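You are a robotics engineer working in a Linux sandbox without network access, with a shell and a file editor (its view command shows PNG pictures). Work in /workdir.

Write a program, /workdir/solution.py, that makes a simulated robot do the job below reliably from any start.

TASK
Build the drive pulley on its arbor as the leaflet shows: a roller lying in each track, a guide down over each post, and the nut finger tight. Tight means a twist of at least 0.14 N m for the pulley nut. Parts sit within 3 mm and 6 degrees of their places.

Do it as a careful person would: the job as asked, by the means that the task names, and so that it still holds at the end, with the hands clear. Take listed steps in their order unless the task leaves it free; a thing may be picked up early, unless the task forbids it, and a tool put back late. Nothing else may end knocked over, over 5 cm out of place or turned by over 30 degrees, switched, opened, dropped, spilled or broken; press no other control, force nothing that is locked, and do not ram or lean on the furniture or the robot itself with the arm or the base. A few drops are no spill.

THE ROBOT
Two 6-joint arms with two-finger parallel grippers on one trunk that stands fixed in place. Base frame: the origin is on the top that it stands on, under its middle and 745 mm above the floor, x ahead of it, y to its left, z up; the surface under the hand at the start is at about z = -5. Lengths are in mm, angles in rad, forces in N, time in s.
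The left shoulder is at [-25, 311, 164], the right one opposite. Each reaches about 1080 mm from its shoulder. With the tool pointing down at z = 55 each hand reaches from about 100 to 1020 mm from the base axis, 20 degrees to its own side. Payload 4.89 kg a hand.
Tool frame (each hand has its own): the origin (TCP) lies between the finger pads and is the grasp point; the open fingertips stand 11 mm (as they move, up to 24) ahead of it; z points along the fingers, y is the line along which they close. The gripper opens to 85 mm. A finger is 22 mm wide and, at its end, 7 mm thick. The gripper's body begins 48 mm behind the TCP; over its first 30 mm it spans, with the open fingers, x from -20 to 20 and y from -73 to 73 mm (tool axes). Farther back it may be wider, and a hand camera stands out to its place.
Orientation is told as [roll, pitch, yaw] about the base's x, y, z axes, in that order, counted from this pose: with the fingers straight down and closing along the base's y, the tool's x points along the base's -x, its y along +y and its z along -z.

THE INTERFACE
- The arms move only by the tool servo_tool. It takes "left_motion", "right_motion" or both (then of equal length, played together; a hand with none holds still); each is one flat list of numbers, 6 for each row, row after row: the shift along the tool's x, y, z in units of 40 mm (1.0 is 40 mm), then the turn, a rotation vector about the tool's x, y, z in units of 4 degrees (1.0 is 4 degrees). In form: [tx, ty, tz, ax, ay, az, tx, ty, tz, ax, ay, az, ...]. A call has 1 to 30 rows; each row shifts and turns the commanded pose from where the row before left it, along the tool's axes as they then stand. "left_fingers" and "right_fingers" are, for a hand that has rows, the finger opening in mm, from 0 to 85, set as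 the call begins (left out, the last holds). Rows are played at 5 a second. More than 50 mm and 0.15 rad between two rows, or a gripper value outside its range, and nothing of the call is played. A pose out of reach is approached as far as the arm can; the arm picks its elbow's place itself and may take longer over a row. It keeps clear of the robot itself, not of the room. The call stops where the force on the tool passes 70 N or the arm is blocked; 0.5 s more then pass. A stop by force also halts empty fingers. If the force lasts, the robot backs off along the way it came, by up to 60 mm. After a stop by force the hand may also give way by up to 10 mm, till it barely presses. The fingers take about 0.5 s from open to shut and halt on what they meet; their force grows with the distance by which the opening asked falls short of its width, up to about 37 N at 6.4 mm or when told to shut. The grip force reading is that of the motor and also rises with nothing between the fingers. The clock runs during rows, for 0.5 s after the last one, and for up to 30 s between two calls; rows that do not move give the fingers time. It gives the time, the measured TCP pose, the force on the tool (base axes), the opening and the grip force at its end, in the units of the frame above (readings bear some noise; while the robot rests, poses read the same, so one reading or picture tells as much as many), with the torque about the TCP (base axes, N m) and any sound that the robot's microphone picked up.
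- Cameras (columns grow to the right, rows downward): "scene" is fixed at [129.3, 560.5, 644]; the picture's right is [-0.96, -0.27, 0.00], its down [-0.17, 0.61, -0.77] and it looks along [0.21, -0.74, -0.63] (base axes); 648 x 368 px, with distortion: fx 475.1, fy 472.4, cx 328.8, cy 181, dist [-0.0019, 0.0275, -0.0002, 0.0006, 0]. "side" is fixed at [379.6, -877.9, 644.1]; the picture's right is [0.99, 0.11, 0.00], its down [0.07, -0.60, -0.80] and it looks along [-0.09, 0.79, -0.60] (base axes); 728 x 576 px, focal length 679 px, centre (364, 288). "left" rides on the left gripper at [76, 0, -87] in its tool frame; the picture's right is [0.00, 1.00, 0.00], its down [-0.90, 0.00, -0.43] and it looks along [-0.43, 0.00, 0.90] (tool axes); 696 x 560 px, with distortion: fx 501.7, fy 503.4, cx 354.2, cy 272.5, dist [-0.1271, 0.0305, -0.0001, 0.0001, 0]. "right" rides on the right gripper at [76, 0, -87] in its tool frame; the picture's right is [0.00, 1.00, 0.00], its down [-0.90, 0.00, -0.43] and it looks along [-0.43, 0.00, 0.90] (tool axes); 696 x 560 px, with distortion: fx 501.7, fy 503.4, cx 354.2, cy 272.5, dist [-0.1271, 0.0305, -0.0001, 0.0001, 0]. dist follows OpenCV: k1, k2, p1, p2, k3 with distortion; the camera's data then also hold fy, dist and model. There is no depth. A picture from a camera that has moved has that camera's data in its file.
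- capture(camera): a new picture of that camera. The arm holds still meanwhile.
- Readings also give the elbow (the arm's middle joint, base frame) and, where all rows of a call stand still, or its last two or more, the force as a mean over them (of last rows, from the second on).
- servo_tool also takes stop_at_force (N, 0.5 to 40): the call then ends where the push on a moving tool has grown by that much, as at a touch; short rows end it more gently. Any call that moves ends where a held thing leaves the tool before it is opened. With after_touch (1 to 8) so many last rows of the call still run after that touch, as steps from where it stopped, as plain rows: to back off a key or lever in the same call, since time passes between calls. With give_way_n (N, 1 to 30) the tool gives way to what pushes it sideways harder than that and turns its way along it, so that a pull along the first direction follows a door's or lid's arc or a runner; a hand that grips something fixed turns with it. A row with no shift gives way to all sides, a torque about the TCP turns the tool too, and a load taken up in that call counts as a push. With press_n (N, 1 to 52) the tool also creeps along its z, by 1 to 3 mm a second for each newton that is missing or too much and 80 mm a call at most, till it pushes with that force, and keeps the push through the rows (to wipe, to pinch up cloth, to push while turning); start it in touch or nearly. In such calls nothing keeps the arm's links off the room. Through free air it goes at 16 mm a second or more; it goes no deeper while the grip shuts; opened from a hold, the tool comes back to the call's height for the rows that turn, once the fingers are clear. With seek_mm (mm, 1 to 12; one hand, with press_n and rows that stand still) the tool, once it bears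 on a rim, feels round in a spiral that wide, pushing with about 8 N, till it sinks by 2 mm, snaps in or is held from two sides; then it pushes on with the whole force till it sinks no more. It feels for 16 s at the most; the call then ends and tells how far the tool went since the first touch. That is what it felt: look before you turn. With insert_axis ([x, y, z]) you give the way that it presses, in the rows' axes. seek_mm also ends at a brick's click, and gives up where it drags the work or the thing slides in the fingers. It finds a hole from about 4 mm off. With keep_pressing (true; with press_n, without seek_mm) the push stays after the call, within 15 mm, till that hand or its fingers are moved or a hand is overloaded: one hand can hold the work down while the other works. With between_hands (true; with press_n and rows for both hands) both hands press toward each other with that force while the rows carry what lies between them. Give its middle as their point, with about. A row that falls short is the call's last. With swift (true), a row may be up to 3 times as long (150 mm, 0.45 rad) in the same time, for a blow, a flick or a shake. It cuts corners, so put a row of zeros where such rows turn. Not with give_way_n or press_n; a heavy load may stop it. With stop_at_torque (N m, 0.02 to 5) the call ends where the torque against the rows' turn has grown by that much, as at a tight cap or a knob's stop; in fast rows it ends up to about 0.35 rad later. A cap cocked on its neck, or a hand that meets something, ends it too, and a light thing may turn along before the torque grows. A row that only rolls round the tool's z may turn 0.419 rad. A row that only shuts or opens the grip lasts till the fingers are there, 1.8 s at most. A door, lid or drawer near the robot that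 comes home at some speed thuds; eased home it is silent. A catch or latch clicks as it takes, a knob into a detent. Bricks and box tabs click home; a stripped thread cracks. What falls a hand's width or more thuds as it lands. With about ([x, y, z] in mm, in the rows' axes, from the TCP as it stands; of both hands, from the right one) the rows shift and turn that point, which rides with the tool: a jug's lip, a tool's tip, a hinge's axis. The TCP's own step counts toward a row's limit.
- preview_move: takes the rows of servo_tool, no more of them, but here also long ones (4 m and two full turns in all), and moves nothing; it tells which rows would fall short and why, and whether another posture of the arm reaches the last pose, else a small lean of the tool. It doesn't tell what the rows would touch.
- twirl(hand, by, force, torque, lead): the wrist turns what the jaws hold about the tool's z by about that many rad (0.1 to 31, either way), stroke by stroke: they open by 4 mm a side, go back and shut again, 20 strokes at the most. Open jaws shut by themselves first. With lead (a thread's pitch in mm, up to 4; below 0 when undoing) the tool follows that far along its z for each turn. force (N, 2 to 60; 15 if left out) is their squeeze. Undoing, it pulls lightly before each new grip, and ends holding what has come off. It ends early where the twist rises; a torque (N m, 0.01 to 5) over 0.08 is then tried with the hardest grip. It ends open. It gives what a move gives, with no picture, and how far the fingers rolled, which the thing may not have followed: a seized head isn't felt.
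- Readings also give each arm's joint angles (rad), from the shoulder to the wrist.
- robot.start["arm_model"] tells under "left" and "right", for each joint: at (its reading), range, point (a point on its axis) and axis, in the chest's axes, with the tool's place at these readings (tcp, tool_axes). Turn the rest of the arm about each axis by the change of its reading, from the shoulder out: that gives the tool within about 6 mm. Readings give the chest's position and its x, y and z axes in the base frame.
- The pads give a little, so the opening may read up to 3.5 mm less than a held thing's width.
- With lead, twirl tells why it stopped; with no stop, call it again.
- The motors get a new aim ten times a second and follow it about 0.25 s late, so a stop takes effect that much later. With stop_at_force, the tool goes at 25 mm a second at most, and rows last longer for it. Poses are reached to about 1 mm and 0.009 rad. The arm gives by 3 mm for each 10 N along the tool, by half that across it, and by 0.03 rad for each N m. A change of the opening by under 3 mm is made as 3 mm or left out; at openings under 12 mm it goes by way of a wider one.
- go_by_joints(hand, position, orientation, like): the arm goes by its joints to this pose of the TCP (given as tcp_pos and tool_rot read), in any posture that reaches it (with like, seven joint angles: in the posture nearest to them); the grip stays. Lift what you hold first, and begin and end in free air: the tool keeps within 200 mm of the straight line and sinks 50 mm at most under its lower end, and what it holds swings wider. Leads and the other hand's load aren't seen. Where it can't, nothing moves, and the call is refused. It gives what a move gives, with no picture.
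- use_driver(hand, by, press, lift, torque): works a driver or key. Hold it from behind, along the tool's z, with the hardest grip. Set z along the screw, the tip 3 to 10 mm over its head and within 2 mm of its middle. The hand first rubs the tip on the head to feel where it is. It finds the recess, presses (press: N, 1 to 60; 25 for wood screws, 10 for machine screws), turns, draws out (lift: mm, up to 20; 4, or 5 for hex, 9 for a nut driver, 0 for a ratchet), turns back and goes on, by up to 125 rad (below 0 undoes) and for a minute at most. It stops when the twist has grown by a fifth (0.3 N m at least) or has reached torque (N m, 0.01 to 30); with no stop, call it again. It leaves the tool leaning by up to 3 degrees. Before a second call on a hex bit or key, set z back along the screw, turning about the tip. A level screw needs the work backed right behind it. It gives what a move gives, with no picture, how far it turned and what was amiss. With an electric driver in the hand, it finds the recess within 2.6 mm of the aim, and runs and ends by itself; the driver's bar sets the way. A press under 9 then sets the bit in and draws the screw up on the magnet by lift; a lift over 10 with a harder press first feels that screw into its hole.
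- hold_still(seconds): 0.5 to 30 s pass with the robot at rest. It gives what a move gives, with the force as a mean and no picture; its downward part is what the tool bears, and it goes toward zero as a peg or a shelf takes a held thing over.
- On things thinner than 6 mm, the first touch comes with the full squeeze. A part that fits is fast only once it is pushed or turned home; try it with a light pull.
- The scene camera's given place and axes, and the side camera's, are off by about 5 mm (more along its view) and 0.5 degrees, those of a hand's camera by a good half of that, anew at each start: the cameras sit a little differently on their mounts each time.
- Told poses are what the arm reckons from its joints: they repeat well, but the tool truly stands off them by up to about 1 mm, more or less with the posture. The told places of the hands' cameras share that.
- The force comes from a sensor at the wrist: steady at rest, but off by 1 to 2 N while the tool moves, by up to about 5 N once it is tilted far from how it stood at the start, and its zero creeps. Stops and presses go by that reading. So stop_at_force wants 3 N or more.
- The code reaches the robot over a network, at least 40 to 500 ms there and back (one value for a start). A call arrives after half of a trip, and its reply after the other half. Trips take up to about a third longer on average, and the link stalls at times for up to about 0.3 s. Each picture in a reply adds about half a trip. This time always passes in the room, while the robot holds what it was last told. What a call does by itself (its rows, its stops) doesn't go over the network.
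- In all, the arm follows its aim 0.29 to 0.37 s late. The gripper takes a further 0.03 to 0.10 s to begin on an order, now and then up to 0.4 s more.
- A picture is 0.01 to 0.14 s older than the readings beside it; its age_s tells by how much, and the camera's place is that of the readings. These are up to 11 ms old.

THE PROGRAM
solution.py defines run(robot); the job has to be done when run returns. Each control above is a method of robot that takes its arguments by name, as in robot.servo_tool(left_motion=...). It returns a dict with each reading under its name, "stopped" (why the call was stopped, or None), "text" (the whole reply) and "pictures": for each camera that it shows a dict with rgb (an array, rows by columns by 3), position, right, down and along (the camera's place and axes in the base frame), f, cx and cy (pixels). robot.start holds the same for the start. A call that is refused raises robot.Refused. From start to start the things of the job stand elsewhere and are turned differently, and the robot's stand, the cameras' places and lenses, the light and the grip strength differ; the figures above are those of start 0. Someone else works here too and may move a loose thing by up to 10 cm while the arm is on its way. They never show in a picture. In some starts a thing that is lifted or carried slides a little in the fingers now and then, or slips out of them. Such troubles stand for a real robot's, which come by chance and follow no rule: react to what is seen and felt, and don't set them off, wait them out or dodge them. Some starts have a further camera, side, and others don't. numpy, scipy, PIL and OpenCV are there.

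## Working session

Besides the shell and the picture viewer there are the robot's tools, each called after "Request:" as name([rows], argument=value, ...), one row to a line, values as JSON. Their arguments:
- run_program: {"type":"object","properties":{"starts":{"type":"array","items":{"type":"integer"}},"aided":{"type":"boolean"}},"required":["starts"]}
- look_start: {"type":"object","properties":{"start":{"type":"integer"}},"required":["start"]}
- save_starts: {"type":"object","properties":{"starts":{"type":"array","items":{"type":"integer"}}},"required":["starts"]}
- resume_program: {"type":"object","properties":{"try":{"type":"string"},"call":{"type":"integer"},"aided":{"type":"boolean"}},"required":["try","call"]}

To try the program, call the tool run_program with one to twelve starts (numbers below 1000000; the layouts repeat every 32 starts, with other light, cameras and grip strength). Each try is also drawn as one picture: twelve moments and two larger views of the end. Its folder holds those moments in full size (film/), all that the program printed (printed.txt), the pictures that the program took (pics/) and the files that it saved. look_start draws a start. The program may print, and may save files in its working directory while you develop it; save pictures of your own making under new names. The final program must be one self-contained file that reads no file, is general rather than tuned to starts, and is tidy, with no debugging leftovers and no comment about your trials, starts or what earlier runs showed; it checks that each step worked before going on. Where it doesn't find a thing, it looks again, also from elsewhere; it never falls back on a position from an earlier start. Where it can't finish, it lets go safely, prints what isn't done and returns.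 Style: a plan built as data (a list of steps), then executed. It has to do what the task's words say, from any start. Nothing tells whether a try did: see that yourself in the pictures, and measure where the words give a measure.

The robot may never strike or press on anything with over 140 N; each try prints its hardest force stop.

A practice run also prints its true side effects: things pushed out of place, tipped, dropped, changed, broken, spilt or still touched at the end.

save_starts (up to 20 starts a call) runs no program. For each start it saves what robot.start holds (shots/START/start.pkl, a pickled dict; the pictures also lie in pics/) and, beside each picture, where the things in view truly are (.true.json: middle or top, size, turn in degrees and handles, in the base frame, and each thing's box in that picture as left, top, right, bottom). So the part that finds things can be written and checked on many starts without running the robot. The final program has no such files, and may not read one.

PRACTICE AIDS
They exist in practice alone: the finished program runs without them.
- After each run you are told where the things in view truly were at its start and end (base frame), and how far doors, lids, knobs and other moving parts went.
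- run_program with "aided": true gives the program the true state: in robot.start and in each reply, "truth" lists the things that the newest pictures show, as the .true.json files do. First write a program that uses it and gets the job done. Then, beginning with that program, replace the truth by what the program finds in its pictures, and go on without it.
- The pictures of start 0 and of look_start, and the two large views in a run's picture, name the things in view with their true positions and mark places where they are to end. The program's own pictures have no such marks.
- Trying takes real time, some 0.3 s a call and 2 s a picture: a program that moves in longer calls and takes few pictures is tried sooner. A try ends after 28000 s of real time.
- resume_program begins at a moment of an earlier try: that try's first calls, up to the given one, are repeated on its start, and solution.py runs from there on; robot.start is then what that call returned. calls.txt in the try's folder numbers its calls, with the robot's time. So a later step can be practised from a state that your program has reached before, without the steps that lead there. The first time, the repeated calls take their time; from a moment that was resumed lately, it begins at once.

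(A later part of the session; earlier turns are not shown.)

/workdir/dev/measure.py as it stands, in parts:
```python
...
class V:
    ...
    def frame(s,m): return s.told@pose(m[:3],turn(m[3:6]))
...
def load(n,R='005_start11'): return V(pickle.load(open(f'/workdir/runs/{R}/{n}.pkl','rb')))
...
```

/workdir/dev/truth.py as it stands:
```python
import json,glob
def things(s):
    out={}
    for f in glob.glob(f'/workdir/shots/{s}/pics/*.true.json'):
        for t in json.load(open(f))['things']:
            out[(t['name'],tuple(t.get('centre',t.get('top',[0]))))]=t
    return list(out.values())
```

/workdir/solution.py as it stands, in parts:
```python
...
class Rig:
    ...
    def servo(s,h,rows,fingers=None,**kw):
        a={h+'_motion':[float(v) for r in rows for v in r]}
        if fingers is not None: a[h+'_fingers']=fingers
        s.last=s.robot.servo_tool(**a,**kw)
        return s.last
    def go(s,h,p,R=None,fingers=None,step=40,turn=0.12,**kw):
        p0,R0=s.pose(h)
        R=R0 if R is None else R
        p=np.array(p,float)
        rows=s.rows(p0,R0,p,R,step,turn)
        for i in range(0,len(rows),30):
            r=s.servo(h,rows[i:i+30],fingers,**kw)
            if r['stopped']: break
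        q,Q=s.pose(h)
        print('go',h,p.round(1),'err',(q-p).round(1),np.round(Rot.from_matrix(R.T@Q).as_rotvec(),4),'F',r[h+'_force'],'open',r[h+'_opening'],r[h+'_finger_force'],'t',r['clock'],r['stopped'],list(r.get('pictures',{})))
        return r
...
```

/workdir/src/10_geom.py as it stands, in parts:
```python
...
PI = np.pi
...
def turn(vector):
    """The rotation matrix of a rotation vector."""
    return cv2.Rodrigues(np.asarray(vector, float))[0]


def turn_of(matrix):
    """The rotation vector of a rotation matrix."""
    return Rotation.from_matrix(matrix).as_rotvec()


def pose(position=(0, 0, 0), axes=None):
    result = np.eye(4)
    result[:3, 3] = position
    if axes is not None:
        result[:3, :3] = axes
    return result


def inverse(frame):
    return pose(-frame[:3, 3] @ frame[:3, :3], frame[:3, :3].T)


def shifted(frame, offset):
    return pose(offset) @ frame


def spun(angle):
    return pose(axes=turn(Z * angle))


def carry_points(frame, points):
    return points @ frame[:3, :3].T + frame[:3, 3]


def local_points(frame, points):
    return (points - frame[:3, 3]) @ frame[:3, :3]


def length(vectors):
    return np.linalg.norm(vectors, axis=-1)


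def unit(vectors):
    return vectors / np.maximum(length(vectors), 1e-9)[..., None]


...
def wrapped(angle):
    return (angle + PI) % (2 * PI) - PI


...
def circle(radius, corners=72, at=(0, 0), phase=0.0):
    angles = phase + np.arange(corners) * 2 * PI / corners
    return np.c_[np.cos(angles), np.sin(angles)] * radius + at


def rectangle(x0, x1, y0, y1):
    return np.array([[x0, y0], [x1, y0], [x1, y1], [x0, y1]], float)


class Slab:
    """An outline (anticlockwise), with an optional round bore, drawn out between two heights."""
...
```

View /workdir/view/a.png

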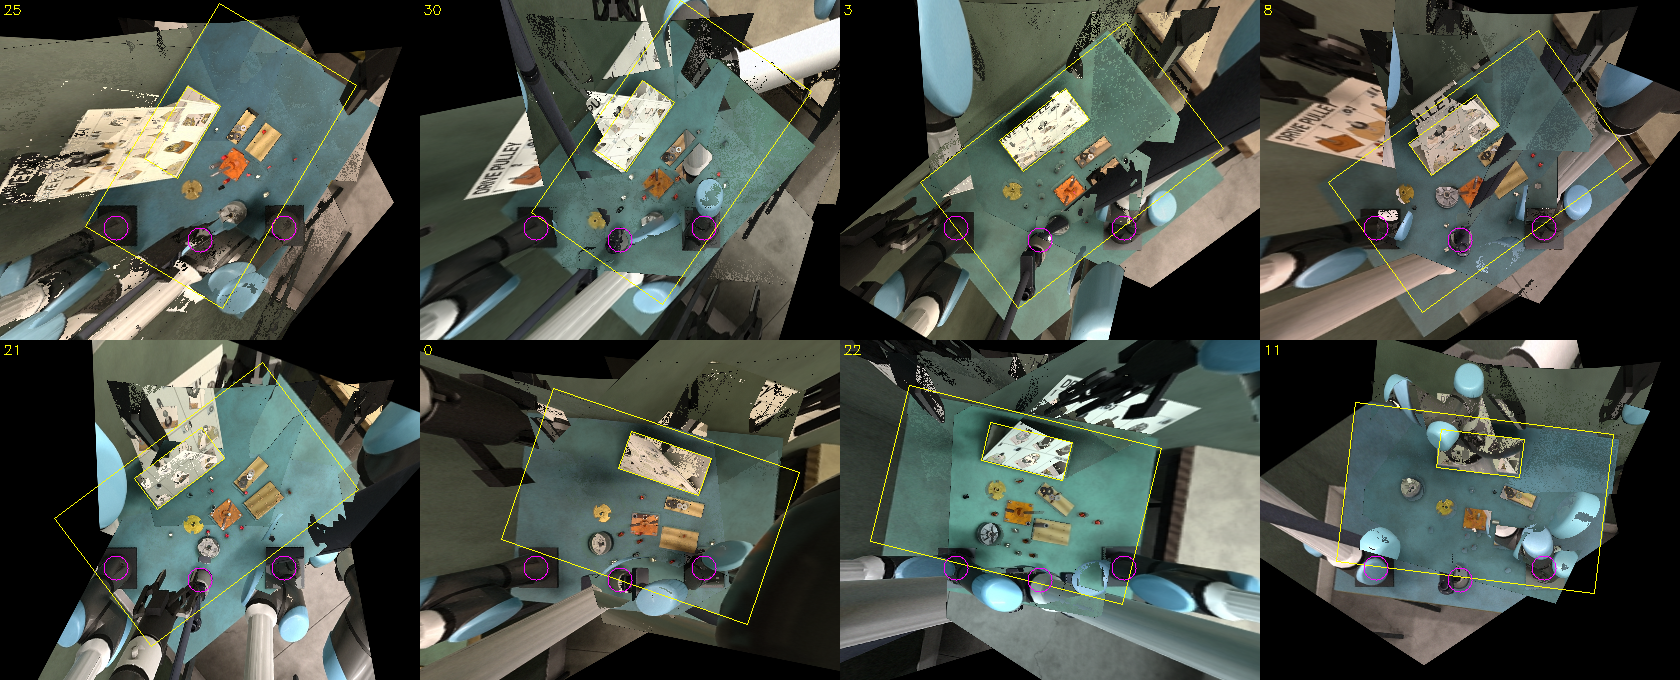

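```bash
cd /workdir
cat >> src/10_geom.py <<'E'


def post(radius, low, high, bore=0.0, rims=(False, True)):
    return Slab(circle(radius), low, high, bore, rims=rims)


def slotted(back, half_width):
    """A guide's outline: its slot opens towards +x."""
    side = np.array([[back, -half_width], [8, -half_width], [8, -3], [-0.4, -3]])
    return np.vstack([side, side[::-1] * [1, -1]])


def notched_disc():
    """The ramp plate's outline: one of its three notches opens towards +x."""
    edge = np.arcsin(7.9 / 51)
    arc = np.linspace(edge, 2 * PI / 3 - edge, 24)
    third = np.vstack([[[36, -7.9], [36, 7.9]], 51 * np.c_[np.cos(arc), np.sin(arc)]])
    return np.vstack([third @ turn(Z * k * 2 * PI / 3)[:2, :2].T for k in range(3)])


@dataclass(eq=False)
class Kind:
    """What is known of a sort of thing. Its z axis is its own axis, pointing up in the finished pulley."""
    name: str
    colour: str
    slabs: list
    folds: int                                     # symmetry about z; 0 if it is round
    filling: list = field(default_factory=list)    # solid too, but with no edges to be relied on

    def __post_init__(self):
        self.hull = np.vstack([carry_points(s.frame, np.c_[s.loops[0], np.full(len(s.loops[0]), height)])
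                               for s in self.slabs + self.filling for height in (s.low, s.high)])
        self.radius = length(self.hull).max()

    def distance(self, points):
        return np.min([slab.distance(points) for slab in self.slabs + self.filling], axis=0)


BOARD = 8.0
COLLAR_TOP, SHOULDER, ARBOR_TIP = 31.0, 79.5, 97.5
THREAD_PITCH = 1.75
WEDGE_TOP, TRACK_FLOOR = 22.0, 13.5
SIDEWAYS = pose(axes=turn(X * PI / 2))

ARBOR = Kind("arbor", "orange",
             [Slab(rectangle(-55, 55, -65, 65), 0, BOARD), post(20, 15, COLLAR_TOP),
              post(7, COLLAR_TOP, SHOULDER, rims=(False, False)), post(5, 95, ARBOR_TIP)], 2,
             [post(25, BOARD, 11), post(22, 11, 15), post(5.5, SHOULDER, 95)]
             + [Slab(circle(5.8, 12, (x, y)), BOARD, 12) for x in (-45, 45) for y in (-55, 55)])
LEAFLET = Kind("leaflet", "white",
               [Slab([[-97, 0], [97, 0], [97, 3], [60, 265], [55, 265]], -210, 210, frame=SIDEWAYS)], 1)
ROLLER_BOARD = Kind("roller board", "wood", [Slab(rectangle(-95, 95, -55, 55), 0, BOARD)], 2)
RING_BOARD = Kind("ring board", "wood", [Slab(rectangle(-95, 95, -35, 35), 0, BOARD)], 2)
SPACER = Kind("black spacer ring", "black", [Slab(circle(19), -1.5, 1.5, 7.5)], 0)
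BUSH = Kind("steel bush", "grey", [Slab(circle(11), -17.2, 17.2, 7.5)], 0)
HALF = Kind("pulley half", "grey",
            [Slab(circle(57), 0, 4.4, 11.4), post(56.3, 4.4, 24, 53.1), post(17.5, WEDGE_TOP, 27.2, 11.4)]
            + [Slab(rectangle(42.3, 55.9, -2.45, 2.45), 24, 41.5, frame=spun(k * 2 * PI / 3), rims=(False, True))
               for k in range(3)], 3, [post(53.5, 4.4, WEDGE_TOP, 11.4)])
ROLLER = Kind("roller weight", "red", [Slab(circle(10), -8.5, 8.5)], 0)
PLATE = Kind("ramp plate", "brass", [Slab(notched_disc(), 0, 2.5, 7.4), post(13.3, 2.5, 12.3, 7.4)], 3)
GUIDE = Kind("nylon guide", "white",
             [Slab(slotted(-8, 10), 0.2, 8.5), Slab(slotted(-4.6, 7.2), -7, 0.2, rims=(True, False))], 1,
             [Slab(slotted(-3.6, 6.2), -8.5, -7)])
WASHER = Kind("pulley washer", "grey", [Slab(circle(14), -1.25, 1.25, 6.5)], 0)
NUT = Kind("pulley nut", "black", [Slab(circle(10.97, 6, phase=PI / 6), -6, 6, 6.2)], 6)


@dataclass(eq=False)
class Thing:
    kind: Kind
    frame: np.ndarray
    fitted: bool = False    # it is on the arbor

    @property
    def place(self):
        return self.frame[:3, 3]

    def distance(self, points):
        return self.kind.distance(local_points(self.frame, points))
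E
cat > src/30_arm.py <<'E'


# ---------------------------------------------------------------- the arms

FINGERS_DOWN = np.diag([-1.0, 1.0, -1.0])
CAMERA_TILT = 0.444
CAMERA_PLACE = np.array([76.0, 0.0, -87.0])
CAMERA_AXIS = np.array([-np.sin(CAMERA_TILT), 0.0, np.cos(CAMERA_TILT)])
UPPER_ARM, FOREARM, SIDE_OFFSET, WRIST_LINK, TOOL_LENGTH = 425.0, 392.0, 134.0, 100.0, 242.0
WIDE_OPEN = 85.0


class Setback(Exception):
    """A step did not go as it should."""


def fingertip(opening):
    """How far the fingertips stand ahead of the TCP."""
    return np.interp(opening, [0, 20, 28, 38, 50, 70, 85], [24.1, 24.0, 23.6, 22.6, 20.8, 16.0, 10.7])


def grid(xs, ys, zs):
    return np.stack(np.meshgrid(xs, ys, zs), -1).reshape(-1, 3).astype(float)


def balls(centres, radius):
    return np.concatenate([centres, np.full(centres.shape[:-1] + (1,), float(radius))], -1)


def capsule(start, end, radius, count):
    return balls(np.moveaxis(np.linspace(start, end, count), 0, -2), radius)


def hand_balls(opening):
    """The gripper as balls (x, y, z, radius) in the tool frame."""
    across = np.linspace(-11, 11, 7)
    finger = np.vstack([balls(grid(across * 0.85, [0, 3.3, 6.6], [0]), 0),
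                        balls(grid(across, [0, 6.8], [-3]), 0),
                        balls(grid(across[::2], [0, 6.5, 13], [-8, -14, -21, -29, -37]), 0),
                        capsule([-8, 11, -50], [-8, 24, -54], 11, 2), capsule([8, 11, -50], [8, 24, -54], 11, 2)])
    finger[:, :3] += [0, opening / 2, fingertip(opening)]
    finger = np.vstack([finger, capsule([0, opening / 2 + 20, fingertip(opening) - 64], [0, 56, -76], 18, 3)])
    return np.vstack([finger, finger * [1, -1, 1, 1], capsule([0, -18, -70], [0, 18, -70], 22, 3),
                      capsule([0, 0, -120], [0, 0, -180], 41, 3), capsule([82, 0, -101], [55, 0, -115], 20, 2),
                      capsule([-44, 0, -97], [-44, 0, -112], 21, 2)])


MAST = np.vstack([capsule([0, 0, 10], [0, 0, 50], 55, 3), capsule([-80, 0, 100], [55, 0, 92], 34, 6),
                  capsule([-15, 0, 120], [-160, 0, 740], 30, 20), capsule([-130, 0, 840], [-100, 0, 840], 80, 2)])


def gap_between(these, those):
    """The least gap between two sets of balls, for each pose."""
    offsets = these[..., :, None, :3] - those[..., None, :, :3]
    return (length(offsets) - these[..., :, None, 3] - those[..., None, :, 3]).min((-1, -2))


class Arm:
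    """One arm's state and kinematics. A posture is (swing, reach, height, pitch, lean, spin) of its wrist."""

    def __init__(self, name, start):
        self.name = name
        self.base = np.add(start["chest position"], start["arm_model"][name]["point"][0])
        self.mirror = np.array([1, -np.sign(self.base[1]), 1])
        self.mount = np.zeros(6)    # how its camera sits off its told place
        self.load = None            # the held Thing, with its frame in the tool's
        self.read(start)
        self.aim = self.tool

    def read(self, reply):
        axes = Rotation.from_euler("xyz", reply[self.name + "_tool_rot"]).as_matrix() @ FINGERS_DOWN
        self.tool = pose(reply[self.name + "_tcp_pos"], axes)
        self.opening = reply[self.name + "_opening"]
        self.force = np.array(reply[self.name + "_force"])
        self.torque = np.array(reply[self.name + "_ft_torque"])

    @staticmethod
    def _axes(swing, pitch):
        ahead = np.stack([np.cos(swing), np.sin(swing), 0 * swing], -1)
        link = ahead * np.cos(pitch)[..., None] - Z * np.sin(pitch)[..., None]
        return ahead, np.cross(Z, ahead), link

    def posture(self, tools):
        along, side = tools[..., :3, 2] * self.mirror, tools[..., :3, 0] * self.mirror
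        wrist = (tools[..., :3, 3] - self.base) * self.mirror - TOOL_LENGTH * along
        reach = np.sqrt(np.maximum(wrist[..., 0] ** 2 + wrist[..., 1] ** 2 - SIDE_OFFSET ** 2, 1))
        swing = wrapped(np.arctan2(wrist[..., 1], wrist[..., 0]) - np.arctan2(SIDE_OFFSET, reach))
        pitch = np.arctan2(-along[..., 0] * np.cos(swing) - along[..., 1] * np.sin(swing), -along[..., 2])
        _, inward, link = self._axes(swing, pitch)
        lean = np.arcsin(np.clip(-np.sum(along * inward, -1), -1, 1))
        spin = np.arctan2(np.sum(side * np.cross(link, along), -1), -np.sum(side * link, -1))
        return np.stack([swing, reach, wrist[..., 2], pitch, lean, spin], -1)

    def tools(self, postures):
        swing, reach, height, pitch, lean, spin = np.moveaxis(postures[..., None], -2, 0)
        ahead, inward, link = self._axes(swing[..., 0], pitch[..., 0])
        along = -np.cross(link, inward) * np.cos(lean) - inward * np.sin(lean)
        side = -link * np.cos(spin) + np.cross(link, along) * np.sin(spin)
        place = ahead * reach + inward * SIDE_OFFSET + Z * height + TOOL_LENGTH * along
        side, along = side * self.mirror, along * self.mirror
        result = np.tile(np.eye(4), postures.shape[:-1] + (1, 1))
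        result[..., :3, :] = np.stack([side, np.cross(along, side), along, place * self.mirror + self.base], -1)
        return result

    def reaches(self, tools):
        swing, reach, height, _, lean, spin = np.moveaxis(self.posture(tools), -1, 0)
        return ((abs(swing) < 2.9) & (reach > 120) & (np.hypot(reach, height) < UPPER_ARM + FOREARM - 12)
                & (abs(lean) < 1.2) & (abs(spin) < 2.95))

    def link_balls(self, tools):
        """The links as balls, for each tool pose: those up to the elbow, the forearm, and the wrist."""
        swing, reach, height, pitch = np.moveaxis(self.posture(tools)[..., :4, None], -2, 0)
        ahead, inward, link = self._axes(swing[..., 0], pitch[..., 0])
        ahead, inward, link = ahead * self.mirror, inward * self.mirror, link * self.mirror
        wrist = self.base + ahead * reach + Z * height + inward * SIDE_OFFSET
        reach, height = reach - WRIST_LINK * np.cos(pitch), height + WRIST_LINK * np.sin(pitch)
        span = np.hypot(reach, height)
        cosine = (UPPER_ARM ** 2 + span ** 2 - FOREARM ** 2) / (2 * UPPER_ARM * span)
        slope = np.arctan2(reach, height) - np.arccos(np.clip(cosine, -1, 1))
        base = self.base + 0 * ahead
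        elbow = base + UPPER_ARM * (ahead * np.sin(slope) + Z * np.cos(slope))
        end, along = base + ahead * reach + Z * height, tools[..., :3, 2]
        upper = [capsule(base - 155 * Z, base - 125 * Z, 72, 2), capsule(base - 90 * Z, base + 25 * Z, 62, 4),
                 capsule(base + 50 * inward, base + 155 * inward, 62, 4),
                 capsule(base + 138 * inward, elbow + 138 * inward, 52, 10),
                 capsule(elbow + 20 * inward, elbow + 150 * inward, 60, 4)]
        lower = [capsule(end - 15 * inward, end + 125 * inward, 42, 4), capsule(wrist - 110 * link, wrist, 42, 3),
                 capsule(wrist - 25 * along, wrist + 35 * along, 42, 2)]
        return np.concatenate(upper, -2), capsule(elbow, end, 42, 10), np.concatenate(lower, -2)

    def all_balls(self, tool):
        hand = hand_balls(WIDE_OPEN)
        hand = np.vstack([hand[hand[:, 3] > 0], capsule([0, -48, 0], [0, 48, 0], 22, 3)])
        return np.vstack([*self.link_balls(tool), np.c_[carry_points(tool, hand[:, :3]), hand[:, 3]]])
E
cat > dev/t.py <<'E'
import pickle,time
t=time.time()
exec(open('/workdir/src/10_geom.py').read()+open('/workdir/src/30_arm.py').read()); print(time.time()-t)
np.set_printoptions(suppress=True,precision=3,linewidth=150)
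st=pickle.load(open('/workdir/shots/11/start.pkl','rb'))
for n,h in (('half2','left'),('guide2','left'),('ring1','right'),('ring2','right')):
    r=pickle.load(open(f'/workdir/runs/005_start11/{n}.pkl','rb'))['reading']
    a=Arm(h,st); a.read(r); c=a.posture(a.tool); print(c,r[h+'_joint angles'],abs(a.tools(c)-a.tool).max(),a.link_balls(a.tool)[1][0],r[h+'_elbow'])
print(len(hand_balls(20)),len(a.all_balls(a.tool)))
E
python3 dev/t.py
```

```text
0.43478870391845703
[  0.401 385.943 117.187  -0.199   0.461   1.155] [0.401, 0.155, 0.0, 2.382, 2.735, 2.033, 1.157] 5.684341886080802e-14 [119.94  394.67  583.768  42.   ] [118.1, 388.2, 583.8]
[  0.783 405.078  67.84    0.458   0.397   2.477] [0.782, 0.169, 0.0, 2.302, 2.012, 1.967, 2.477] 2.842170943040401e-14 [110.574 369.689 582.746  42.   ] [105.9, 365.1, 582.9]
[ -0.331 289.317  87.44   -0.026  -0.596  -1.521] [-0.332, -0.012, 0.0, 2.634, 2.648, 0.974, -1.522] 5.684341886080802e-14 [  54.734 -418.123  588.765   42.   ] [57.0, -412.0, 589.1]
[  0.052 511.058 107.918   0.448  -0.022   0.045] [0.052, 0.295, 0.0, 1.986, 1.834, 1.55, 0.045] 1.1368683772161603e-13 [ 183.302 -413.495  570.44    42.   ] [183.0, -407.1, 571.0]
214 70
```

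```bash
cd /workdir; git init -q 2>/dev/null; mv src/30_arm.py src/20_arm.py; cat > src/30_view.py <<'E'


# ---------------------------------------------------------------- pictures

class View:
    """A picture of a hand camera."""

    def __init__(self, picture, arm, bodies):
        self.arm = arm
        self.rgb = np.asarray(picture["rgb"], np.uint8)
        self.size = np.array(self.rgb.shape[1::-1])
        axes = np.array([picture["right"], picture["down"], picture["along"]]).T
        self.told = pose(picture["position"], Rotation.from_matrix(axes).as_matrix())
        self.focal = np.array([picture["f"], picture.get("fy", picture["f"])])
        self.centre = np.array([picture["cx"], picture["cy"]])
        self.distortion = np.array(picture.get("dist", np.zeros(5)), float)
        self.tones = cv2.GaussianBlur(16 * np.sqrt(self.rgb.astype(np.float32) + 4), (0, 0), 0.7)
        self.open = self._unhidden(bodies)

    def camera(self, mount=None):
        mount = self.arm.mount if mount is None else mount
        return self.told @ pose(mount[:3], turn(mount[3:]))

    @property
    def eye(self):
        return self.camera()[:3, 3]

    def project(self, points, mount=None):
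        seen = local_points(self.camera(mount), points)
        flat = np.clip(seen[..., :2] / np.maximum(seen[..., 2:], 1), -4, 4)
        square = np.minimum(np.sum(flat ** 2, -1, keepdims=True), 2)
        k1, k2, p1, p2, k3 = self.distortion
        bent = (flat * (1 + square * (k1 + square * (k2 + square * k3)))
                + 2 * flat[..., :1] * flat[..., 1:] * [p1, p2] + (square + 2 * flat ** 2) * [p2, p1])
        return bent * self.focal + self.centre

    def on_level(self, pixels, height):
        """Where the rays through these pixels meet a level plane."""
        lens = np.array([[self.focal[0], 0, self.centre[0]], [0, self.focal[1], self.centre[1]], [0, 0, 1]])
        pixels = np.array(pixels, float)
        flat = cv2.undistortPoints(pixels.reshape(-1, 1, 2), lens, self.distortion).reshape(-1, 2)
        rays = np.c_[flat, np.ones(len(flat))] @ self.camera()[:3, :3].T
        points = self.eye + rays * (height - self.eye[2]) / np.minimum(rays[:, 2:], -0.05)
        return points.reshape(pixels.shape[:-1] + (3,))

    def at(self, image, pixels):
        index = np.clip(np.rint(pixels).astype(int), 0, self.size - 1)
        return image[index[..., 1], index[..., 0]]

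    def shows(self, points):
        return self.at(self.open, self.project(points))

    def scale(self, point):
        """Pixels for each millimetre at a point."""
        return self.focal[0] / length(point - self.eye)

    def _unhidden(self, bodies):
        """The pixels that neither the fingers nor the rest of the robot cover."""
        mask = np.zeros(self.rgb.shape[:2], np.uint8)
        mask[4:-4, 4:-4] = 1
        gap, tip = self.arm.opening / 2, fingertip(self.arm.opening)
        slack = 1.5 if self.arm.mount.any() else 6
        for side in (-1, 1):
            for half_width, thickness, back, front in ((11, 7, -40, 0), (11, 14, -40, -7), (20, 45, -65, -38)):
                corners = grid([-half_width - slack, half_width + slack],
                               side * (gap + np.array([-slack, thickness + slack])), [tip + back, tip + front + slack])
                outline = self.project(carry_points(self.arm.tool, corners)).astype(np.int32)
                cv2.fillConvexPoly(mask, cv2.convexHull(outline), 0)
        seen = local_points(self.camera(), bodies[:, :3])
        for ball in bodies[seen[:, 2] > bodies[:, 3] + 10]:
            towards = unit(ball[:3] - self.eye)
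            across = unit(np.cross(towards, self.told[:3, 0]))
            rim = ball[:3] + circle(ball[3] + 3, 12) @ np.array([across, np.cross(towards, across)])
            cv2.fillConvexPoly(mask, self.project(rim).astype(np.int32), 0)
        return mask.astype(bool)
E
cat > src/50_rig.py <<'E'


# ---------------------------------------------------------------- moving about

BODY_MARGIN, ROOM_MARGIN, TRAVEL_MARGIN = 6.0, 12.0, 14.0
PARKINGS = [(swing, reach, 430.0, 0.0, 0.0, 0.0) for swing, reach in
            ((-1.2, 380), (-0.8, 380), (-1.7, 380), (-0.4, 380), (-2.3, 380), (0.0, 360), (-2.8, 380), (0.35, 340),
             (0.7, 340))]


def line(start, end, step=45.0, swing=0.14):
    """Poses along a straight line, without the first."""
    rotation = turn_of(start[:3, :3].T @ end[:3, :3])
    shift = end[:3, 3] - start[:3, 3]
    count = max(1, int(np.ceil(max(length(shift) / step, length(rotation) / swing))))
    return [pose(start[:3, 3] + shift * k / count, start[:3, :3] @ turn(rotation * k / count))
            for k in range(1, count + 1)]


def rows_through(start, tools):
    rows = []
    for before, after in zip([start, *tools], tools):
        step = inverse(before) @ after
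        rows += [*step[:3, 3] / 40, *np.degrees(turn_of(step[:3, :3])) / 4]
    return [float(value) for value in rows]


def spaced(tools, step, swing):
    """Thins a dense path out to rows that are no longer than given, and shorter at its ends."""
    shifts = length(np.diff(tools[:, :3, 3], axis=0))
    turns = np.linalg.norm(np.diff(tools[:, :3, :3], axis=0), axis=(1, 2)) / np.sqrt(2)
    progress = np.r_[0, np.cumsum(np.maximum(shifts / step, turns / swing))]
    paces = np.r_[0.5, np.ones(max(0, int(np.ceil(progress[-1] - 1.4)))), 0.6, 0.3]
    marks = np.cumsum(paces)[:-1] * progress[-1] / paces.sum()
    return tools[np.unique(np.r_[np.searchsorted(progress, marks), len(tools) - 1])]


class Rig:
    """The robot, and what it knows of the room."""

    def __init__(self, robot):
        self.robot = robot
        self.arms = [Arm(name, robot.start) for name in ("right", "left")]
        self.active = self.arms[0]
        self.parked = set()
        self.things = []
        self.table = -5.0         # roughly; it is measured on the arbor's base
        self.unseen_up_to = 275.0    # anything may stand this high until the table has been looked over
        self.wall = None          # (outward direction, distance)

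    def other(self, arm):
        return self.arms[1 - self.arms.index(arm)]

    def note(self, reply):
        for arm in self.arms:
            arm.read(reply)
        return reply

    # ---- clearances

    def robot_room(self, arm, tools, opening):
        """The room to spare from the mast, the arm's own links, the wall and the leaflet, for each pose."""
        upper, forearm, wrist = arm.link_balls(tools)
        hand = self._hand(arm, tools, opening, coarse=True)
        whole = np.concatenate([upper[:, 6:], forearm, wrist, hand], 1)
        room = np.min([gap_between(whole, MAST), gap_between(np.concatenate([wrist, hand], 1), upper),
                       gap_between(hand, forearm[:, :-1])], axis=0) - BODY_MARGIN
        if self.wall is not None:
            room = np.minimum(room, (self.wall[1] - whole[..., :3] @ self.wall[0] - whole[..., 3])[:, 8:].min(1))
        for thing in self.things:
            if thing.kind is LEAFLET:
                room = np.minimum(room, (thing.distance(whole[..., :3]) - whole[..., 3]).min(1) - ROOM_MARGIN)
        return np.where(arm.reaches(tools), room, -np.inf)

    def room_from_other(self, arm, tools, opening, other_tool):
        whole = np.concatenate([*arm.link_balls(tools), self._hand(arm, tools, opening, coarse=True)], 1)
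        return gap_between(whole, self.other(arm).all_balls(other_tool)) - BODY_MARGIN

    def gap_to_things(self, arm, tools, opening, ignore=(), table_slack=0.0):
        """The gap between the hand, with its load, and the things on the table, for each pose."""
        hand = np.concatenate([self._hand(arm, tools, opening), arm.link_balls(tools)[2]], 1)
        gaps = hand[..., 2] - hand[..., 3] - self.table - self.unseen_up_to + table_slack
        for thing in self.things:
            near = length(hand[..., :3] - thing.place) - hand[..., 3] < thing.kind.radius + 20
            if thing not in ignore and near.any():
                gaps[near] = np.minimum(gaps[near], thing.distance(hand[near][:, :3]) - hand[near][:, 3])
        return gaps.min(1)

    @staticmethod
    def _hand(arm, tools, opening, coarse=False):
        hand = hand_balls(opening)
        if arm.load:
            hull = arm.load.kind.hull
            hand = np.vstack([hand, balls(carry_points(arm.load.frame, hull[::1 + len(hull) // 90]), 0)])
        if coarse:
            hand = np.vstack([hand[hand[:, 3] > 0], hand[hand[:, 3] == 0][::9]])
        places = np.einsum("nij,mj->nmi", tools[:, :3, :3], hand[:, :3]) + tools[:, None, :3, 3]
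        return np.concatenate([places, np.broadcast_to(hand[:, 3:], places.shape[:2] + (1,))], -1)

    # ---- routes

    def route(self, arm, goal, opening, other_tool):
        """The lowest clear way from the arm's aim to a pose, or None."""
        def rooms(tools):
            robot = np.minimum(self.robot_room(arm, tools, opening),
                               self.room_from_other(arm, tools, opening, other_tool))
            return np.array([robot.min(), self.gap_to_things(arm, tools, opening).min() - TRAVEL_MARGIN])

        ends = np.array([arm.aim, goal])
        needed = np.minimum(rooms(ends) - 2, [8, 0])
        heights = ends[:, 2, 3]
        share = np.linspace(0, 1, 600)
        for rise, bulge in itertools.product((None, 0, 35, 75, 130, 200, 290), (0, -80, 80, -170, 170)):
            lifted = ends.copy()
            if rise is not None:
                lifted[:, 2, 3] = heights.max() + rise
            postures = np.linspace(*arm.posture(lifted), len(share))
            postures[:, 1] += bulge * np.sin(PI * share)
            across = arm.tools(postures)
            across[:, 2, 3] = np.linspace(*lifted[:, 2, 3], len(share))
            path = np.concatenate([np.linspace(ends[0], lifted[0], 200), across, np.linspace(lifted[1], ends[1], 200)])
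            if arm.reaches(path[200:]).all() and (rooms(spaced(path, 20, 0.12)) >= needed).all():
                return list(spaced(path, 36 if arm.load else 45, 0.135))
        return None

    def accepts(self, arm, tools):
        """Whether the robot's own check lets the arm pass through these poses."""
        tools = tools[::-(1 + len(tools) // 30)][::-1]
        try:
            reply = self.robot.preview_move(**{arm.name + "_motion": rows_through(arm.aim, tools)})
        except self.robot.Refused:
            return False
        return not any("would fall short" in key for key in reply)

    def stands_for(self, arm, tools, opening):
        """The poses in which the other arm may wait while this one takes the given poses."""
        other = self.other(arm)
        stands = other.tools(np.array(PARKINGS))
        stands = list(stands[self.robot_room(other, stands, other.opening) > 15]) if self.wall else []
        if other in self.parked or not stands:
            stands.insert(0, other.aim)
        return [stand for stand in stands if self.room_from_other(arm, np.array(tools), opening, stand).min() > 0]

    def travel(self, arm, goal, then=(), fingers=None, sight=None):
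        """Goes to a pose, with room left for the poses that follow. Tells whether there was a way."""
        other = self.other(arm)
        opening = arm.opening if fingers is None else fingers
        for stand in self.stands_for(arm, [goal, *then], opening):
            if sight is not None and gap_between(sight, other.all_balls(stand)) < 0:
                continue
            way = self.route(arm, goal, opening, stand)
            if way is None:
                continue
            if stand is not other.aim:
                aside = self.route(other, stand, other.opening, arm.aim)
                if aside is None or not self.accepts(other, aside):
                    continue
                self.move(other, aside)
                self.parked.add(other)
            if not self.accepts(arm, way + list(then)):
                return False
            self.active = arm
            self.parked.discard(arm)
            self.move(arm, way + [goal], fingers)
            return True
        return False

    # ---- motion

    def play(self, arm, tools, fingers=None, **options):
        """Plays rows through the given poses. Gives the reason if they were stopped."""
        if fingers is not None:
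            options[arm.name + "_fingers"] = float(fingers)
        for first in range(0, len(tools), 30):
            batch = tools[first:first + 30]
            options[arm.name + "_motion"] = rows_through(arm.aim, batch)
            reply = self.note(self.robot.servo_tool(**options))
            before, arm.aim = arm.aim, batch[-1]
            if reply["stopped"] and "row's line" in reply["stopped"]:
                way = unit(batch[-1][:3, 3] - before[:3, 3])
                arm.aim = shifted(arm.aim, way * (way @ (arm.tool[:3, 3] - arm.aim[:3, 3])))
            elif reply["stopped"] or length(arm.tool[:3, 3] - arm.aim[:3, 3]) > 4 + 0.4 * length(arm.force):
                arm.aim = arm.tool
                return reply["stopped"] or "the arm fell short"
            if reply["stopped"]:
                return reply["stopped"]
        return None

    def move(self, arm, tools, fingers=None):
        stopped = self.play(arm, tools, fingers)
        if stopped:
            raise Setback(stopped)

    def set_fingers(self, arm, opening):
        self.play(arm, [arm.aim] * 3, opening)

    # ---- looking

    def snap(self, arm):
        picture = self.robot.capture(camera=arm.name)["pictures"][arm.name]
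        other = self.other(arm)
        return View(picture, arm, np.vstack([MAST, other.all_balls(other.tool), arm.link_balls(arm.tool)[0]]))

    def look_at(self, target, distance, arms=None, like=None, unlike=(), spot=18.0):
        """Takes a picture of a point from above: with a tool turned as `like`, if possible, and from
        elsewhere than the eyes `unlike`. Gives None if no hand can get a clear sight of it."""
        leans = [0 * Z] + [turn(Z * k * PI / 4) @ X * lean for lean in (0.25, 0.5, 0.75) for k in range(8)]
        axes = np.array([turn(lean) @ turn(Z * k * PI / 6) @ FINGERS_DOWN @ turn(Y * CAMERA_TILT)
                         for lean in leans for k in range(12)])
        eyes = target - distance * axes @ CAMERA_AXIS
        tools = np.array([pose(eye - axis @ CAMERA_PLACE, axis) for eye, axis in zip(eyes, axes)])
        cost = 4 * np.repeat(length(np.array(leans)), 12) + 1.5 * np.arccos(np.clip(-axes[:, 2, 2], -1, 1))
        if like is not None:
            cost = 10 * np.linalg.norm(axes - like, axis=(1, 2))
        for eye in unlike:
            cost += 12 * np.maximum(0, 0.45 - length(unit(eyes - target) - unit(eye - target)))
        choices = []
        for arm in arms or self.arms:
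            spin = abs(arm.posture(tools)[:, 5] - arm.posture(arm.aim)[5])
            choices += [(cost[k] + 0.2 * spin[k] + 1.2 * (arm is not self.active), k, arm)
                        for k in np.flatnonzero(arm.reaches(tools))]
        tries = 0
        for _, k, arm in sorted(choices, key=lambda choice: choice[0]):
            tool = tools[k:k + 1]
            sight = np.linspace([*target + 10 * Z, spot], [*eyes[k], 0], 14)
            in_the_way = [thing.distance(sight[2:, :3]) - sight[2:, 3] for thing in self.things
                          if length(thing.place[:2] - target[:2]) > 15 and thing.kind.radius > 50]
            if (self.robot_room(arm, tool, WIDE_OPEN) < 8 or self.gap_to_things(arm, tool, WIDE_OPEN) < TRAVEL_MARGIN
                    or gap_between(sight, np.vstack([MAST, arm.link_balls(tool[0])[0]])) < 0
                    or np.min(in_the_way, initial=0) < -4):
                continue
            if self.travel(arm, tools[k], fingers=WIDE_OPEN, sight=sight):
                return self.snap(arm)
            tries += 1
            if tries == 25:
                break
        return None
E
cat > dev/hooks.py <<'E'


# ======== development hooks
import pickle, time, traceback
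np.set_printoptions(suppress=True, precision=2, linewidth=170)
DEV = {'n': 0, 'tag': '', 'truth': None}
_init = View.__init__
def _vinit(self, picture, arm, bodies):
    _init(self, picture, arm, bodies)
    DEV['n'] += 1; self.n = DEV['n']
    d = {k: v for k, v in picture.items() if k != 'rgb'}
    pickle.dump(dict(picture=d, arm=arm.name, tool=arm.tool, opening=arm.opening, mount=arm.mount, bodies=bodies, truth=DEV['truth'],
                     png=cv2.imencode('.png', self.rgb)[1], tag=DEV['tag'], load=arm.load and (arm.load.kind.name, arm.load.frame),
                     things=[(t.kind.name, t.frame, t.fitted) for t in DEV['rig'].things], table=DEV['rig'].table), open('v%03d.pkl' % DEV['n'], 'wb'))
    print('  view', DEV['n'], arm.name, DEV['tag'], 'eye', self.eye.round())
View.__init__ = _vinit
class Spy:
    def __init__(s, robot): s.r = robot; s.start = robot.start; s.Refused = robot.Refused; s.calls = 0
    def __getattr__(s, name):
        def call(**kw):
            r = getattr(s.r, name)(**kw); s.calls += 1
            if name == 'capture': DEV['truth'] = r.get('truth')
            elif name == 'preview_move':
                for k in r:
                    if 'short' in k: print('  #%d preview' % s.calls, k, str(r[k])[:150])
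            else:
                h = kw.get('hand') or ('left' if 'left_motion' in kw else 'right')
                known = ('left_', 'right_', 'chest', 'clock', 'text', 'pictures', 'stopped', 'truth', 'left joints', 'right joints')
                print('  #%d' % s.calls, name, h, len(kw.get(h + '_motion', [])) // 6, {k: v for k, v in kw.items() if 'motion' not in k and k != 'hand'} or '', r[h + '_tcp_pos'], 'F', r[h + '_force'], 'o', r[h + '_opening'], 't', r['clock'],
                      (r['stopped'] or '')[:110], {k: v for k, v in r.items() if not k.startswith(known)} or '')
            return r
        return call
_rinit = Rig.__init__
def _riginit(self, robot):
    DEV['rig'] = self; _rinit(self, Spy(robot))
Rig.__init__ = _riginit
E
cat > dev/e2.py <<'E'
def run(robot):
    g=Rig(robot)
    if abs(robot.start['chest axes'][0][2])>0.02: return
    lf=[t for t in robot.start['truth'] if t['name']=='leaflet']
    c,yaw=(lf[0]['centre'][:2],np.radians(lf[0]['yaw']+90)) if lf else ([680,0],0.2)
    F=pose(c+[-5],turn(Z*yaw)); g.things.append(Thing(LEAFLET,F)); g.wall=(F[:3,0],F[:3,0]@F[:3,3]+190)
    for a in g.arms: g.move(a,line(a.aim,pose([*a.aim[:2,3],400],a.aim[:3,:3])))
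    A=F@pose([-330,0,0])
    for x,y in ((0,0),(200,0),(100,-280),(-130,-260),(-170,0),(-130,260),(100,280)):
        t=time.time(); v=g.look_at(carry_points(A,np.array([x,y,0.])),470); print(x,y,v is not None,time.time()-t)
E
cat src/*.py dev/hooks.py dev/e2.py > solution.py
```

```text
(no output)
```

Request:
run_program(starts=[0,25,8], aided=true)

```text
start 0: the program ran to its end; ended at 35 s after 27 calls; force stops 0; side effects: none; picture: runs/008_start0/film.png
truly, at the start (base frame, mm): black spacer ring middle [381.0, -259.0, 15.0], turned -104.0 degrees; steel bush middle [321.0, -115.0, 21.0], turned 70.0 degrees; pulley half middle [183.0, 100.0, 17.0], turned -95.0 degrees; ramp plate middle [337.0, 93.0, 2.0], turned -11.0 degrees; pulley washer middle [369.0, -308.0, 15.0], turned -104.0 degrees; roller weight middle [228.0, 0.0, 5.0], turned 62.0 degrees; roller weight middle [232.0, -102.0, 13.0], turned -179.0 degrees; roller weight middle [93.0, -258.0, 5.0], turned 122.0 degrees; roller weight middle [193.0, -95.0, 5.0], turned -61.0 degrees; roller weight middle [414.0, -107.0, 5.0], turned -114.0 degrees; roller weight middle [220.0, -317.0, 13.0], turned -74.0 degrees; nylon guide middle [187.0, -460.0, 4.0], turned -87.0 degrees; nylon guide middle [105.0, -157.0, 4.0], turned -171.0 degrees; nylon guide middle [90.0, 33.0, 4.0], turned 95.0 degrees; pulley nut middle [126.0, -76.0, 1.0], turned -170.0 degrees; leaflet middle [582.0, -225.0, 128.0], turned -109.0 degrees
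truly, at the end (base frame, mm): black spacer ring middle [381.0, -259.0, 15.0], turned -104.0 degrees; steel bush middle [321.0, -115.0, 21.0], turned 70.0 degrees; pulley half middle [183.0, 100.0, 17.0], turned -95.0 degrees; ramp plate middle [337.0, 93.0, 2.0], turned -11.0 degrees; pulley washer middle [369.0, -308.0, 15.0], turned -104.0 degrees; roller weight middle [228.0, 0.0, 5.0], turned 62.0 degrees; roller weight middle [232.0, -102.0, 13.0], turned -179.0 degrees; roller weight middle [93.0, -258.0, 5.0], turned 122.0 degrees; roller weight middle [193.0, -95.0, 5.0], turned -61.0 degrees; roller weight middle [414.0, -107.0, 5.0], turned -114.0 degrees; roller weight middle [220.0, -317.0, 13.0], turned -74.0 degrees; nylon guide middle [187.0, -460.0, 4.0], turned -87.0 degrees; nylon guide middle [105.0, -157.0, 4.0], turned -171.0 degrees; nylon guide middle [90.0, 33.0, 4.0], turned 95.0 degrees; pulley nut middle [126.0, -76.0, 1.0], turned -170.0 degrees
  #1 servo_tool right 1  [498.8, -445.4, 400.4] F [-0.1, -0.8, -0.3] o 85.0 t 1.0  
  #2 servo_tool left 1  [388.4, -7.5, 399.8] F [0.1, 0.2, -0.1] o 85.0 t 2.0  
  #4 servo_tool left 21  [322.0, 725.5, 352.2] F [0.2, 0.2, 0.3] o 85.0 t 7.2  
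  #6 servo_tool right 13 {'right_fingers': 85.0} [285.4, -90.3, 354.4] F [-0.5, -1.5, -1.6] o 85.0 t 10.7  
  view 1 right  eye [ 270. -118.  466.]
0 0 True 5.21605110168457
  #9 servo_tool right 8 {'right_fingers': 85.0} [486.3, -167.2, 354.7] F [-1.0, -0.7, -1.0] o 85.0 t 13.6  
  view 2 right  eye [ 459. -184.  466.]
200 0 True 2.3554749488830566
  #12 servo_tool right 11 {'right_fingers': 85.0} [300.3, -430.5, 354.1] F [-0.7, 0.3, -0.5] o 85.0 t 17.0  
  view 3 right  eye [ 273. -416.  466.]
100 -280 True 2.3938605785369873
  #15 servo_tool right 19 {'right_fingers': 85.0} [62.4, -290.5, 354.0] F [0.2, -1.2, -0.8] o 85.0 t 22.0  
  view 4 right  eye [  64. -322.  465.]
-130 -260 True 3.2709860801696777
  #18 servo_tool right 9 {'right_fingers': 85.0} [93.4, -35.5, 354.1] F [-0.2, -1.5, -0.9] o 85.0 t 25.0  
  view 5 right  eye [110. -62. 465.]
-170 0 True 2.275777816772461
  #21 servo_tool left 12  [-94.0, 792.6, 352.1] F [0.1, 0.6, 0.2] o 85.0 t 28.6  
  #23 servo_tool right 9 {'right_fingers': 85.0} [204.3, 185.6, 354.7] F [0.2, -1.4, -0.3] o 85.0 t 31.3  
  view 6 right  eye [232. 170. 466.]
-130 260 True 4.2355897426605225
  #26 servo_tool right 9 {'right_fingers': 85.0} [428.5, 130.0, 354.0] F [0.1, -1.8, -0.4] o 85.0 t 34.3  
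  view 7 right  eye [456. 114. 465.]
100 280 True 2.33339262008667

start 25: the program ran to its end; ended at 3 s after 2 calls; force stops 0; side effects: none; picture: runs/008_start25/film.png
truly, at the start (base frame, mm): black spacer ring middle [518.0, -176.0, 17.0], turned -36.0 degrees; steel bush middle [373.0, -93.0, 15.0], turned -179.0 degrees; pulley half middle [133.0, -183.0, 19.0], turned 28.0 degrees; ramp plate middle [241.0, 45.0, 4.0], turned -147.0 degrees; pulley washer middle [558.0, -205.0, 17.0], turned -36.0 degrees; roller weight middle [404.0, -477.0, 7.0], turned -168.0 degrees; roller weight middle [325.0, -252.0, 7.0], turned 34.0 degrees; roller weight middle [537.0, -330.0, 15.0], turned 56.0 degrees; roller weight middle [411.0, -139.0, 15.0], turned -132.0 degrees; roller weight middle [289.0, -137.0, 6.0], turned 147.0 degrees; roller weight middle [364.0, -351.0, 7.0], turned 34.0 degrees; nylon guide middle [320.0, -298.0, 6.0], turned -92.0 degrees; nylon guide middle [223.0, -335.0, 6.0], turned -85.0 degrees; nylon guide middle [547.0, -82.0, 6.0], turned 97.0 degrees; pulley nut middle [253.0, -107.0, 3.0], turned -145.0 degrees; leaflet middle [536.0, 88.0, 130.0], turned -31.0 degrees
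truly, at the end (base frame, mm): black spacer ring middle [518.0, -176.0, 17.0], turned -36.0 degrees; steel bush middle [373.0, -93.0, 15.0], turned -179.0 degrees; pulley half middle [133.0, -183.0, 19.0], turned 28.0 degrees; ramp plate middle [241.0, 45.0, 4.0], turned -147.0 degrees; pulley washer middle [558.0, -205.0, 17.0], turned -36.0 degrees; roller weight middle [404.0, -477.0, 7.0], turned -168.0 degrees; roller weight middle [325.0, -252.0, 7.0], turned 34.0 degrees; roller weight middle [537.0, -330.0, 15.0], turned 56.0 degrees; roller weight middle [411.0, -139.0, 15.0], turned -132.0 degrees; roller weight middle [289.0, -137.0, 6.0], turned 147.0 degrees; roller weight middle [364.0, -351.0, 7.0], turned 34.0 degrees; nylon guide middle [320.0, -298.0, 6.0], turned -92.0 degrees; nylon guide middle [223.0, -335.0, 6.0], turned -85.0 degrees; nylon guide middle [547.0, -82.0, 6.0], turned 97.0 degrees; pulley nut middle [253.0, -107.0, 3.0], turned -145.0 degrees; leaflet middle [536.0, 88.0, 130.0], turned -31.0 degrees
  #1 servo_tool right 2  [409.6, -508.1, 399.7] F [-0.3, -0.1, 0.3] o 85.1 t 1.1  
  #2 servo_tool left 3  [601.4, -30.8, 399.3] F [0.3, 0.2, -0.3] o 85.1 t 2.5  
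0 0 False 2.492405891418457
200 0 False 2.9008028507232666
100 -280 False 2.155937671661377
-130 -260 False 2.0515496730804443
-170 0 False 1.9254963397979736
-130 260 False 2.2858541011810303
100 280 False 2.385977268218994

start 8: the program ran to its end; ended at 31 s after 24 calls; force stops 0; side effects: none; picture: runs/008_start8/film.png
truly, at the start (base frame, mm): black spacer ring middle [416.0, -131.0, 13.0], turned -53.0 degrees; steel bush middle [94.0, -245.0, 10.0], turned 110.0 degrees; pulley half middle [216.0, 68.0, 15.0], turned 166.0 degrees; ramp plate middle [236.0, 284.0, -1.0], turned -161.0 degrees; pulley washer middle [447.0, -171.0, 12.0], turned -53.0 degrees; roller weight middle [293.0, -171.0, 13.0], turned 145.0 degrees; roller weight middle [288.0, -95.0, 11.0], turned -53.0 degrees; roller weight middle [182.0, -288.0, 3.0], turned 30.0 degrees; roller weight middle [424.0, -363.0, 3.0], turned 54.0 degrees; roller weight middle [377.0, -399.0, 3.0], turned 65.0 degrees; roller weight middle [273.0, -388.0, 3.0], turned 160.0 degrees; nylon guide middle [229.0, -278.0, 2.0], turned -48.0 degrees; nylon guide middle [73.0, 70.0, 2.0], turned -124.0 degrees; nylon guide middle [-49.0, 70.0, 2.0], turned 29.0 degrees; pulley nut middle [164.0, 231.0, -1.0], turned 127.0 degrees; leaflet middle [526.0, 30.0, 126.0], turned -54.0 degrees
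truly, at the end (base frame, mm): black spacer ring middle [416.0, -131.0, 13.0], turned -53.0 degrees; steel bush middle [94.0, -245.0, 10.0], turned 110.0 degrees; pulley half middle [216.0, 68.0, 15.0], turned 166.0 degrees; ramp plate middle [236.0, 284.0, -1.0], turned -161.0 degrees; pulley washer middle [447.0, -171.0, 12.0], turned -53.0 degrees; roller weight middle [293.0, -171.0, 13.0], turned 145.0 degrees; roller weight middle [288.0, -95.0, 11.0], turned -53.0 degrees; roller weight middle [182.0, -288.0, 3.0], turned 30.0 degrees; roller weight middle [424.0, -363.0, 3.0], turned 54.0 degrees; roller weight middle [377.0, -399.0, 3.0], turned 65.0 degrees; roller weight middle [273.0, -388.0, 3.0], turned 160.0 degrees; nylon guide middle [229.0, -278.0, 2.0], turned -48.0 degrees; nylon guide middle [73.0, 70.0, 2.0], turned -124.0 degrees; nylon guide middle [-49.0, 70.0, 2.0], turned 29.0 degrees; pulley nut middle [164.0, 231.0, -1.0], turned 127.0 degrees; leaflet middle [526.0, 30.0, 126.0], turned -54.0 degrees
  #1 servo_tool right 2  [556.7, -347.1, 400.3] F [-0.1, -0.1, -0.4] o 85.3 t 1.2  
  #2 servo_tool left 3  [557.1, 70.9, 400.0] F [0.3, -1.0, -0.1] o 85.3 t 2.6  
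  #4 servo_tool left 8  [420.1, 286.2, 351.4] F [-0.1, -0.2, 0.5] o 85.3 t 5.7  
  #6 servo_tool right 11 {'right_fingers': 85.0} [285.6, -148.4, 354.1] F [0.7, -0.3, 0.0] o 85.3 t 8.9  
  view 1 right  eye [ 259. -164.  465.]
0 0 True 4.73552393913269
  #9 servo_tool right 8 {'right_fingers': 85.0} [447.3, -30.6, 353.6] F [-0.9, -0.1, 0.8] o 85.3 t 11.7  
  view 2 right  eye [420. -47. 465.]
200 0 True 2.3281311988830566
  #12 servo_tool right 10 {'right_fingers': 85.0} [535.2, -332.1, 353.7] F [-0.8, 0.7, 0.5] o 85.3 t 15.0  
  view 3 right  eye [ 504. -333.  465.]
100 -280 True 2.350144147872925
  #15 servo_tool right 9 {'right_fingers': 85.0} [333.4, -465.8, 353.8] F [0.7, 0.0, 0.8] o 85.3 t 18.0  
  view 4 right  eye [ 306. -451.  465.]
-130 -260 True 2.378089427947998
  #18 servo_tool right 11 {'right_fingers': 85.0} [148.2, -248.8, 353.5] F [0.0, 1.0, 0.8] o 85.3 t 21.4  
  view 5 right  eye [ 122. -265.  465.]
-170 0 True 2.3974595069885254
-130 260 False 0.7072567939758301
  #21 servo_tool left 21  [-93.7, 792.4, 351.7] F [0.0, -0.5, 0.3] o 85.3 t 27.6  
  #23 servo_tool right 13 {'right_fingers': 85.0} [190.0, 148.1, 353.3] F [-0.1, 0.2, -0.5] o 85.3 t 31.2  
  view 6 right  eye [175. 121. 465.]
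100 280 True 5.816251039505005
```

```bash
cd /workdir; cat > dev/mock.py <<'E'
import pickle,glob,time,sys
sys.path.insert(0,'/workdir/dev')
for f in sorted(glob.glob('/workdir/src/*.py')): exec(compile(open(f).read(),f,'exec'))
from truth import things as true_things
np.set_printoptions(suppress=True,precision=2,linewidth=170)
class Mock:
    class Refused(Exception): pass
    def __init__(s,n):
        s.start=pickle.load(open(f'/workdir/shots/{n}/start.pkl','rb')); s.start['truth']=true_things(n); s.r={k:v for k,v in s.start.items() if k!='pictures'}
        s.T={h:Arm(h,s.start).tool for h in('left','right')}; s.rows=0
    def servo_tool(s,**kw):
        for h in s.T:
            for row in np.reshape(kw.get(h+'_motion',[]),(-1,6)):
                assert length(row[:3])*40<=50 and np.radians(length(row[3:])*4)<=0.15,row
                s.T[h]=s.T[h]@pose(row[:3]*40,turn(np.radians(row[3:]*4))); s.rows+=1
            s.r[h+'_tcp_pos']=list(s.T[h][:3,3]); s.r[h+'_tool_rot']=list(Rotation.from_matrix(s.T[h][:3,:3]@FINGERS_DOWN).as_euler('xyz'))
            if h+'_fingers' in kw: s.r[h+'_opening']=kw[h+'_fingers']
        return dict(s.r)
    def preview_move(s,**kw): return {}
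    def capture(s,camera): return {'pictures':s.start['pictures']}
E
cat > dev/t.py <<'E'
from mock import *
robot=Mock(25); g=Rig(robot)
lf=[t for t in robot.start['truth'] if t['name']=='leaflet']
c,yaw=(lf[0]['centre'][:2],np.radians(lf[0]['yaw']+90))
F=pose(c+[-5],turn(Z*yaw)); g.things.append(Thing(LEAFLET,F)); g.wall=(F[:3,0],F[:3,0]@F[:3,3]+190)
for a in g.arms: g.move(a,line(a.aim,pose([*a.aim[:2,3],400],a.aim[:3,:3])))
R,L=g.arms
st=L.tools(np.array(PARKINGS)); print(g.robot_room(L,st,85)); print(L.posture(L.aim),g.robot_room(L,L.aim[None],85),g.robot_room(R,R.aim[None],85))
print(g.wall, [g.route(L,s,85,R.aim) is not None for s in st])
print(g.wall[1]-L.link_balls(st[-1])[0][:,:3]@g.wall[0], gap_between(L.all_balls(st[-1]),MAST), LEAFLET.distance(local_points(F,L.all_balls(st[-1])[:,:3])).min(), st[-1])
E
cd dev; python3 t.py
```

```text
[-310.86 -252.63 -288.89 -134.1  -167.47  -38.05  -78.4    48.41   84.87]
[  0.5  691.62 478.     0.    -0.     0.5 ] [-inf] [106.86]
(array([0.52, 0.86, 0.  ]), np.float64(541.4911306135749)) [False, False, False, False, False, False, False, False, False]
[150.72 150.72 150.72 150.72 150.72 150.72 200.09 234.64 269.2  303.76 286.98 284.33 281.68 279.03 276.38 273.73 271.08 268.43 265.78 263.13 146.62 189.41 232.19 274.98] 207.65951254976147 186.54416965038604 [[ -0.76   0.64   0.   233.62]
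 [  0.64   0.76  -0.    98.38]
 [  0.     0.    -1.   352.  ]
 [  0.     0.     0.     1.  ]]
```

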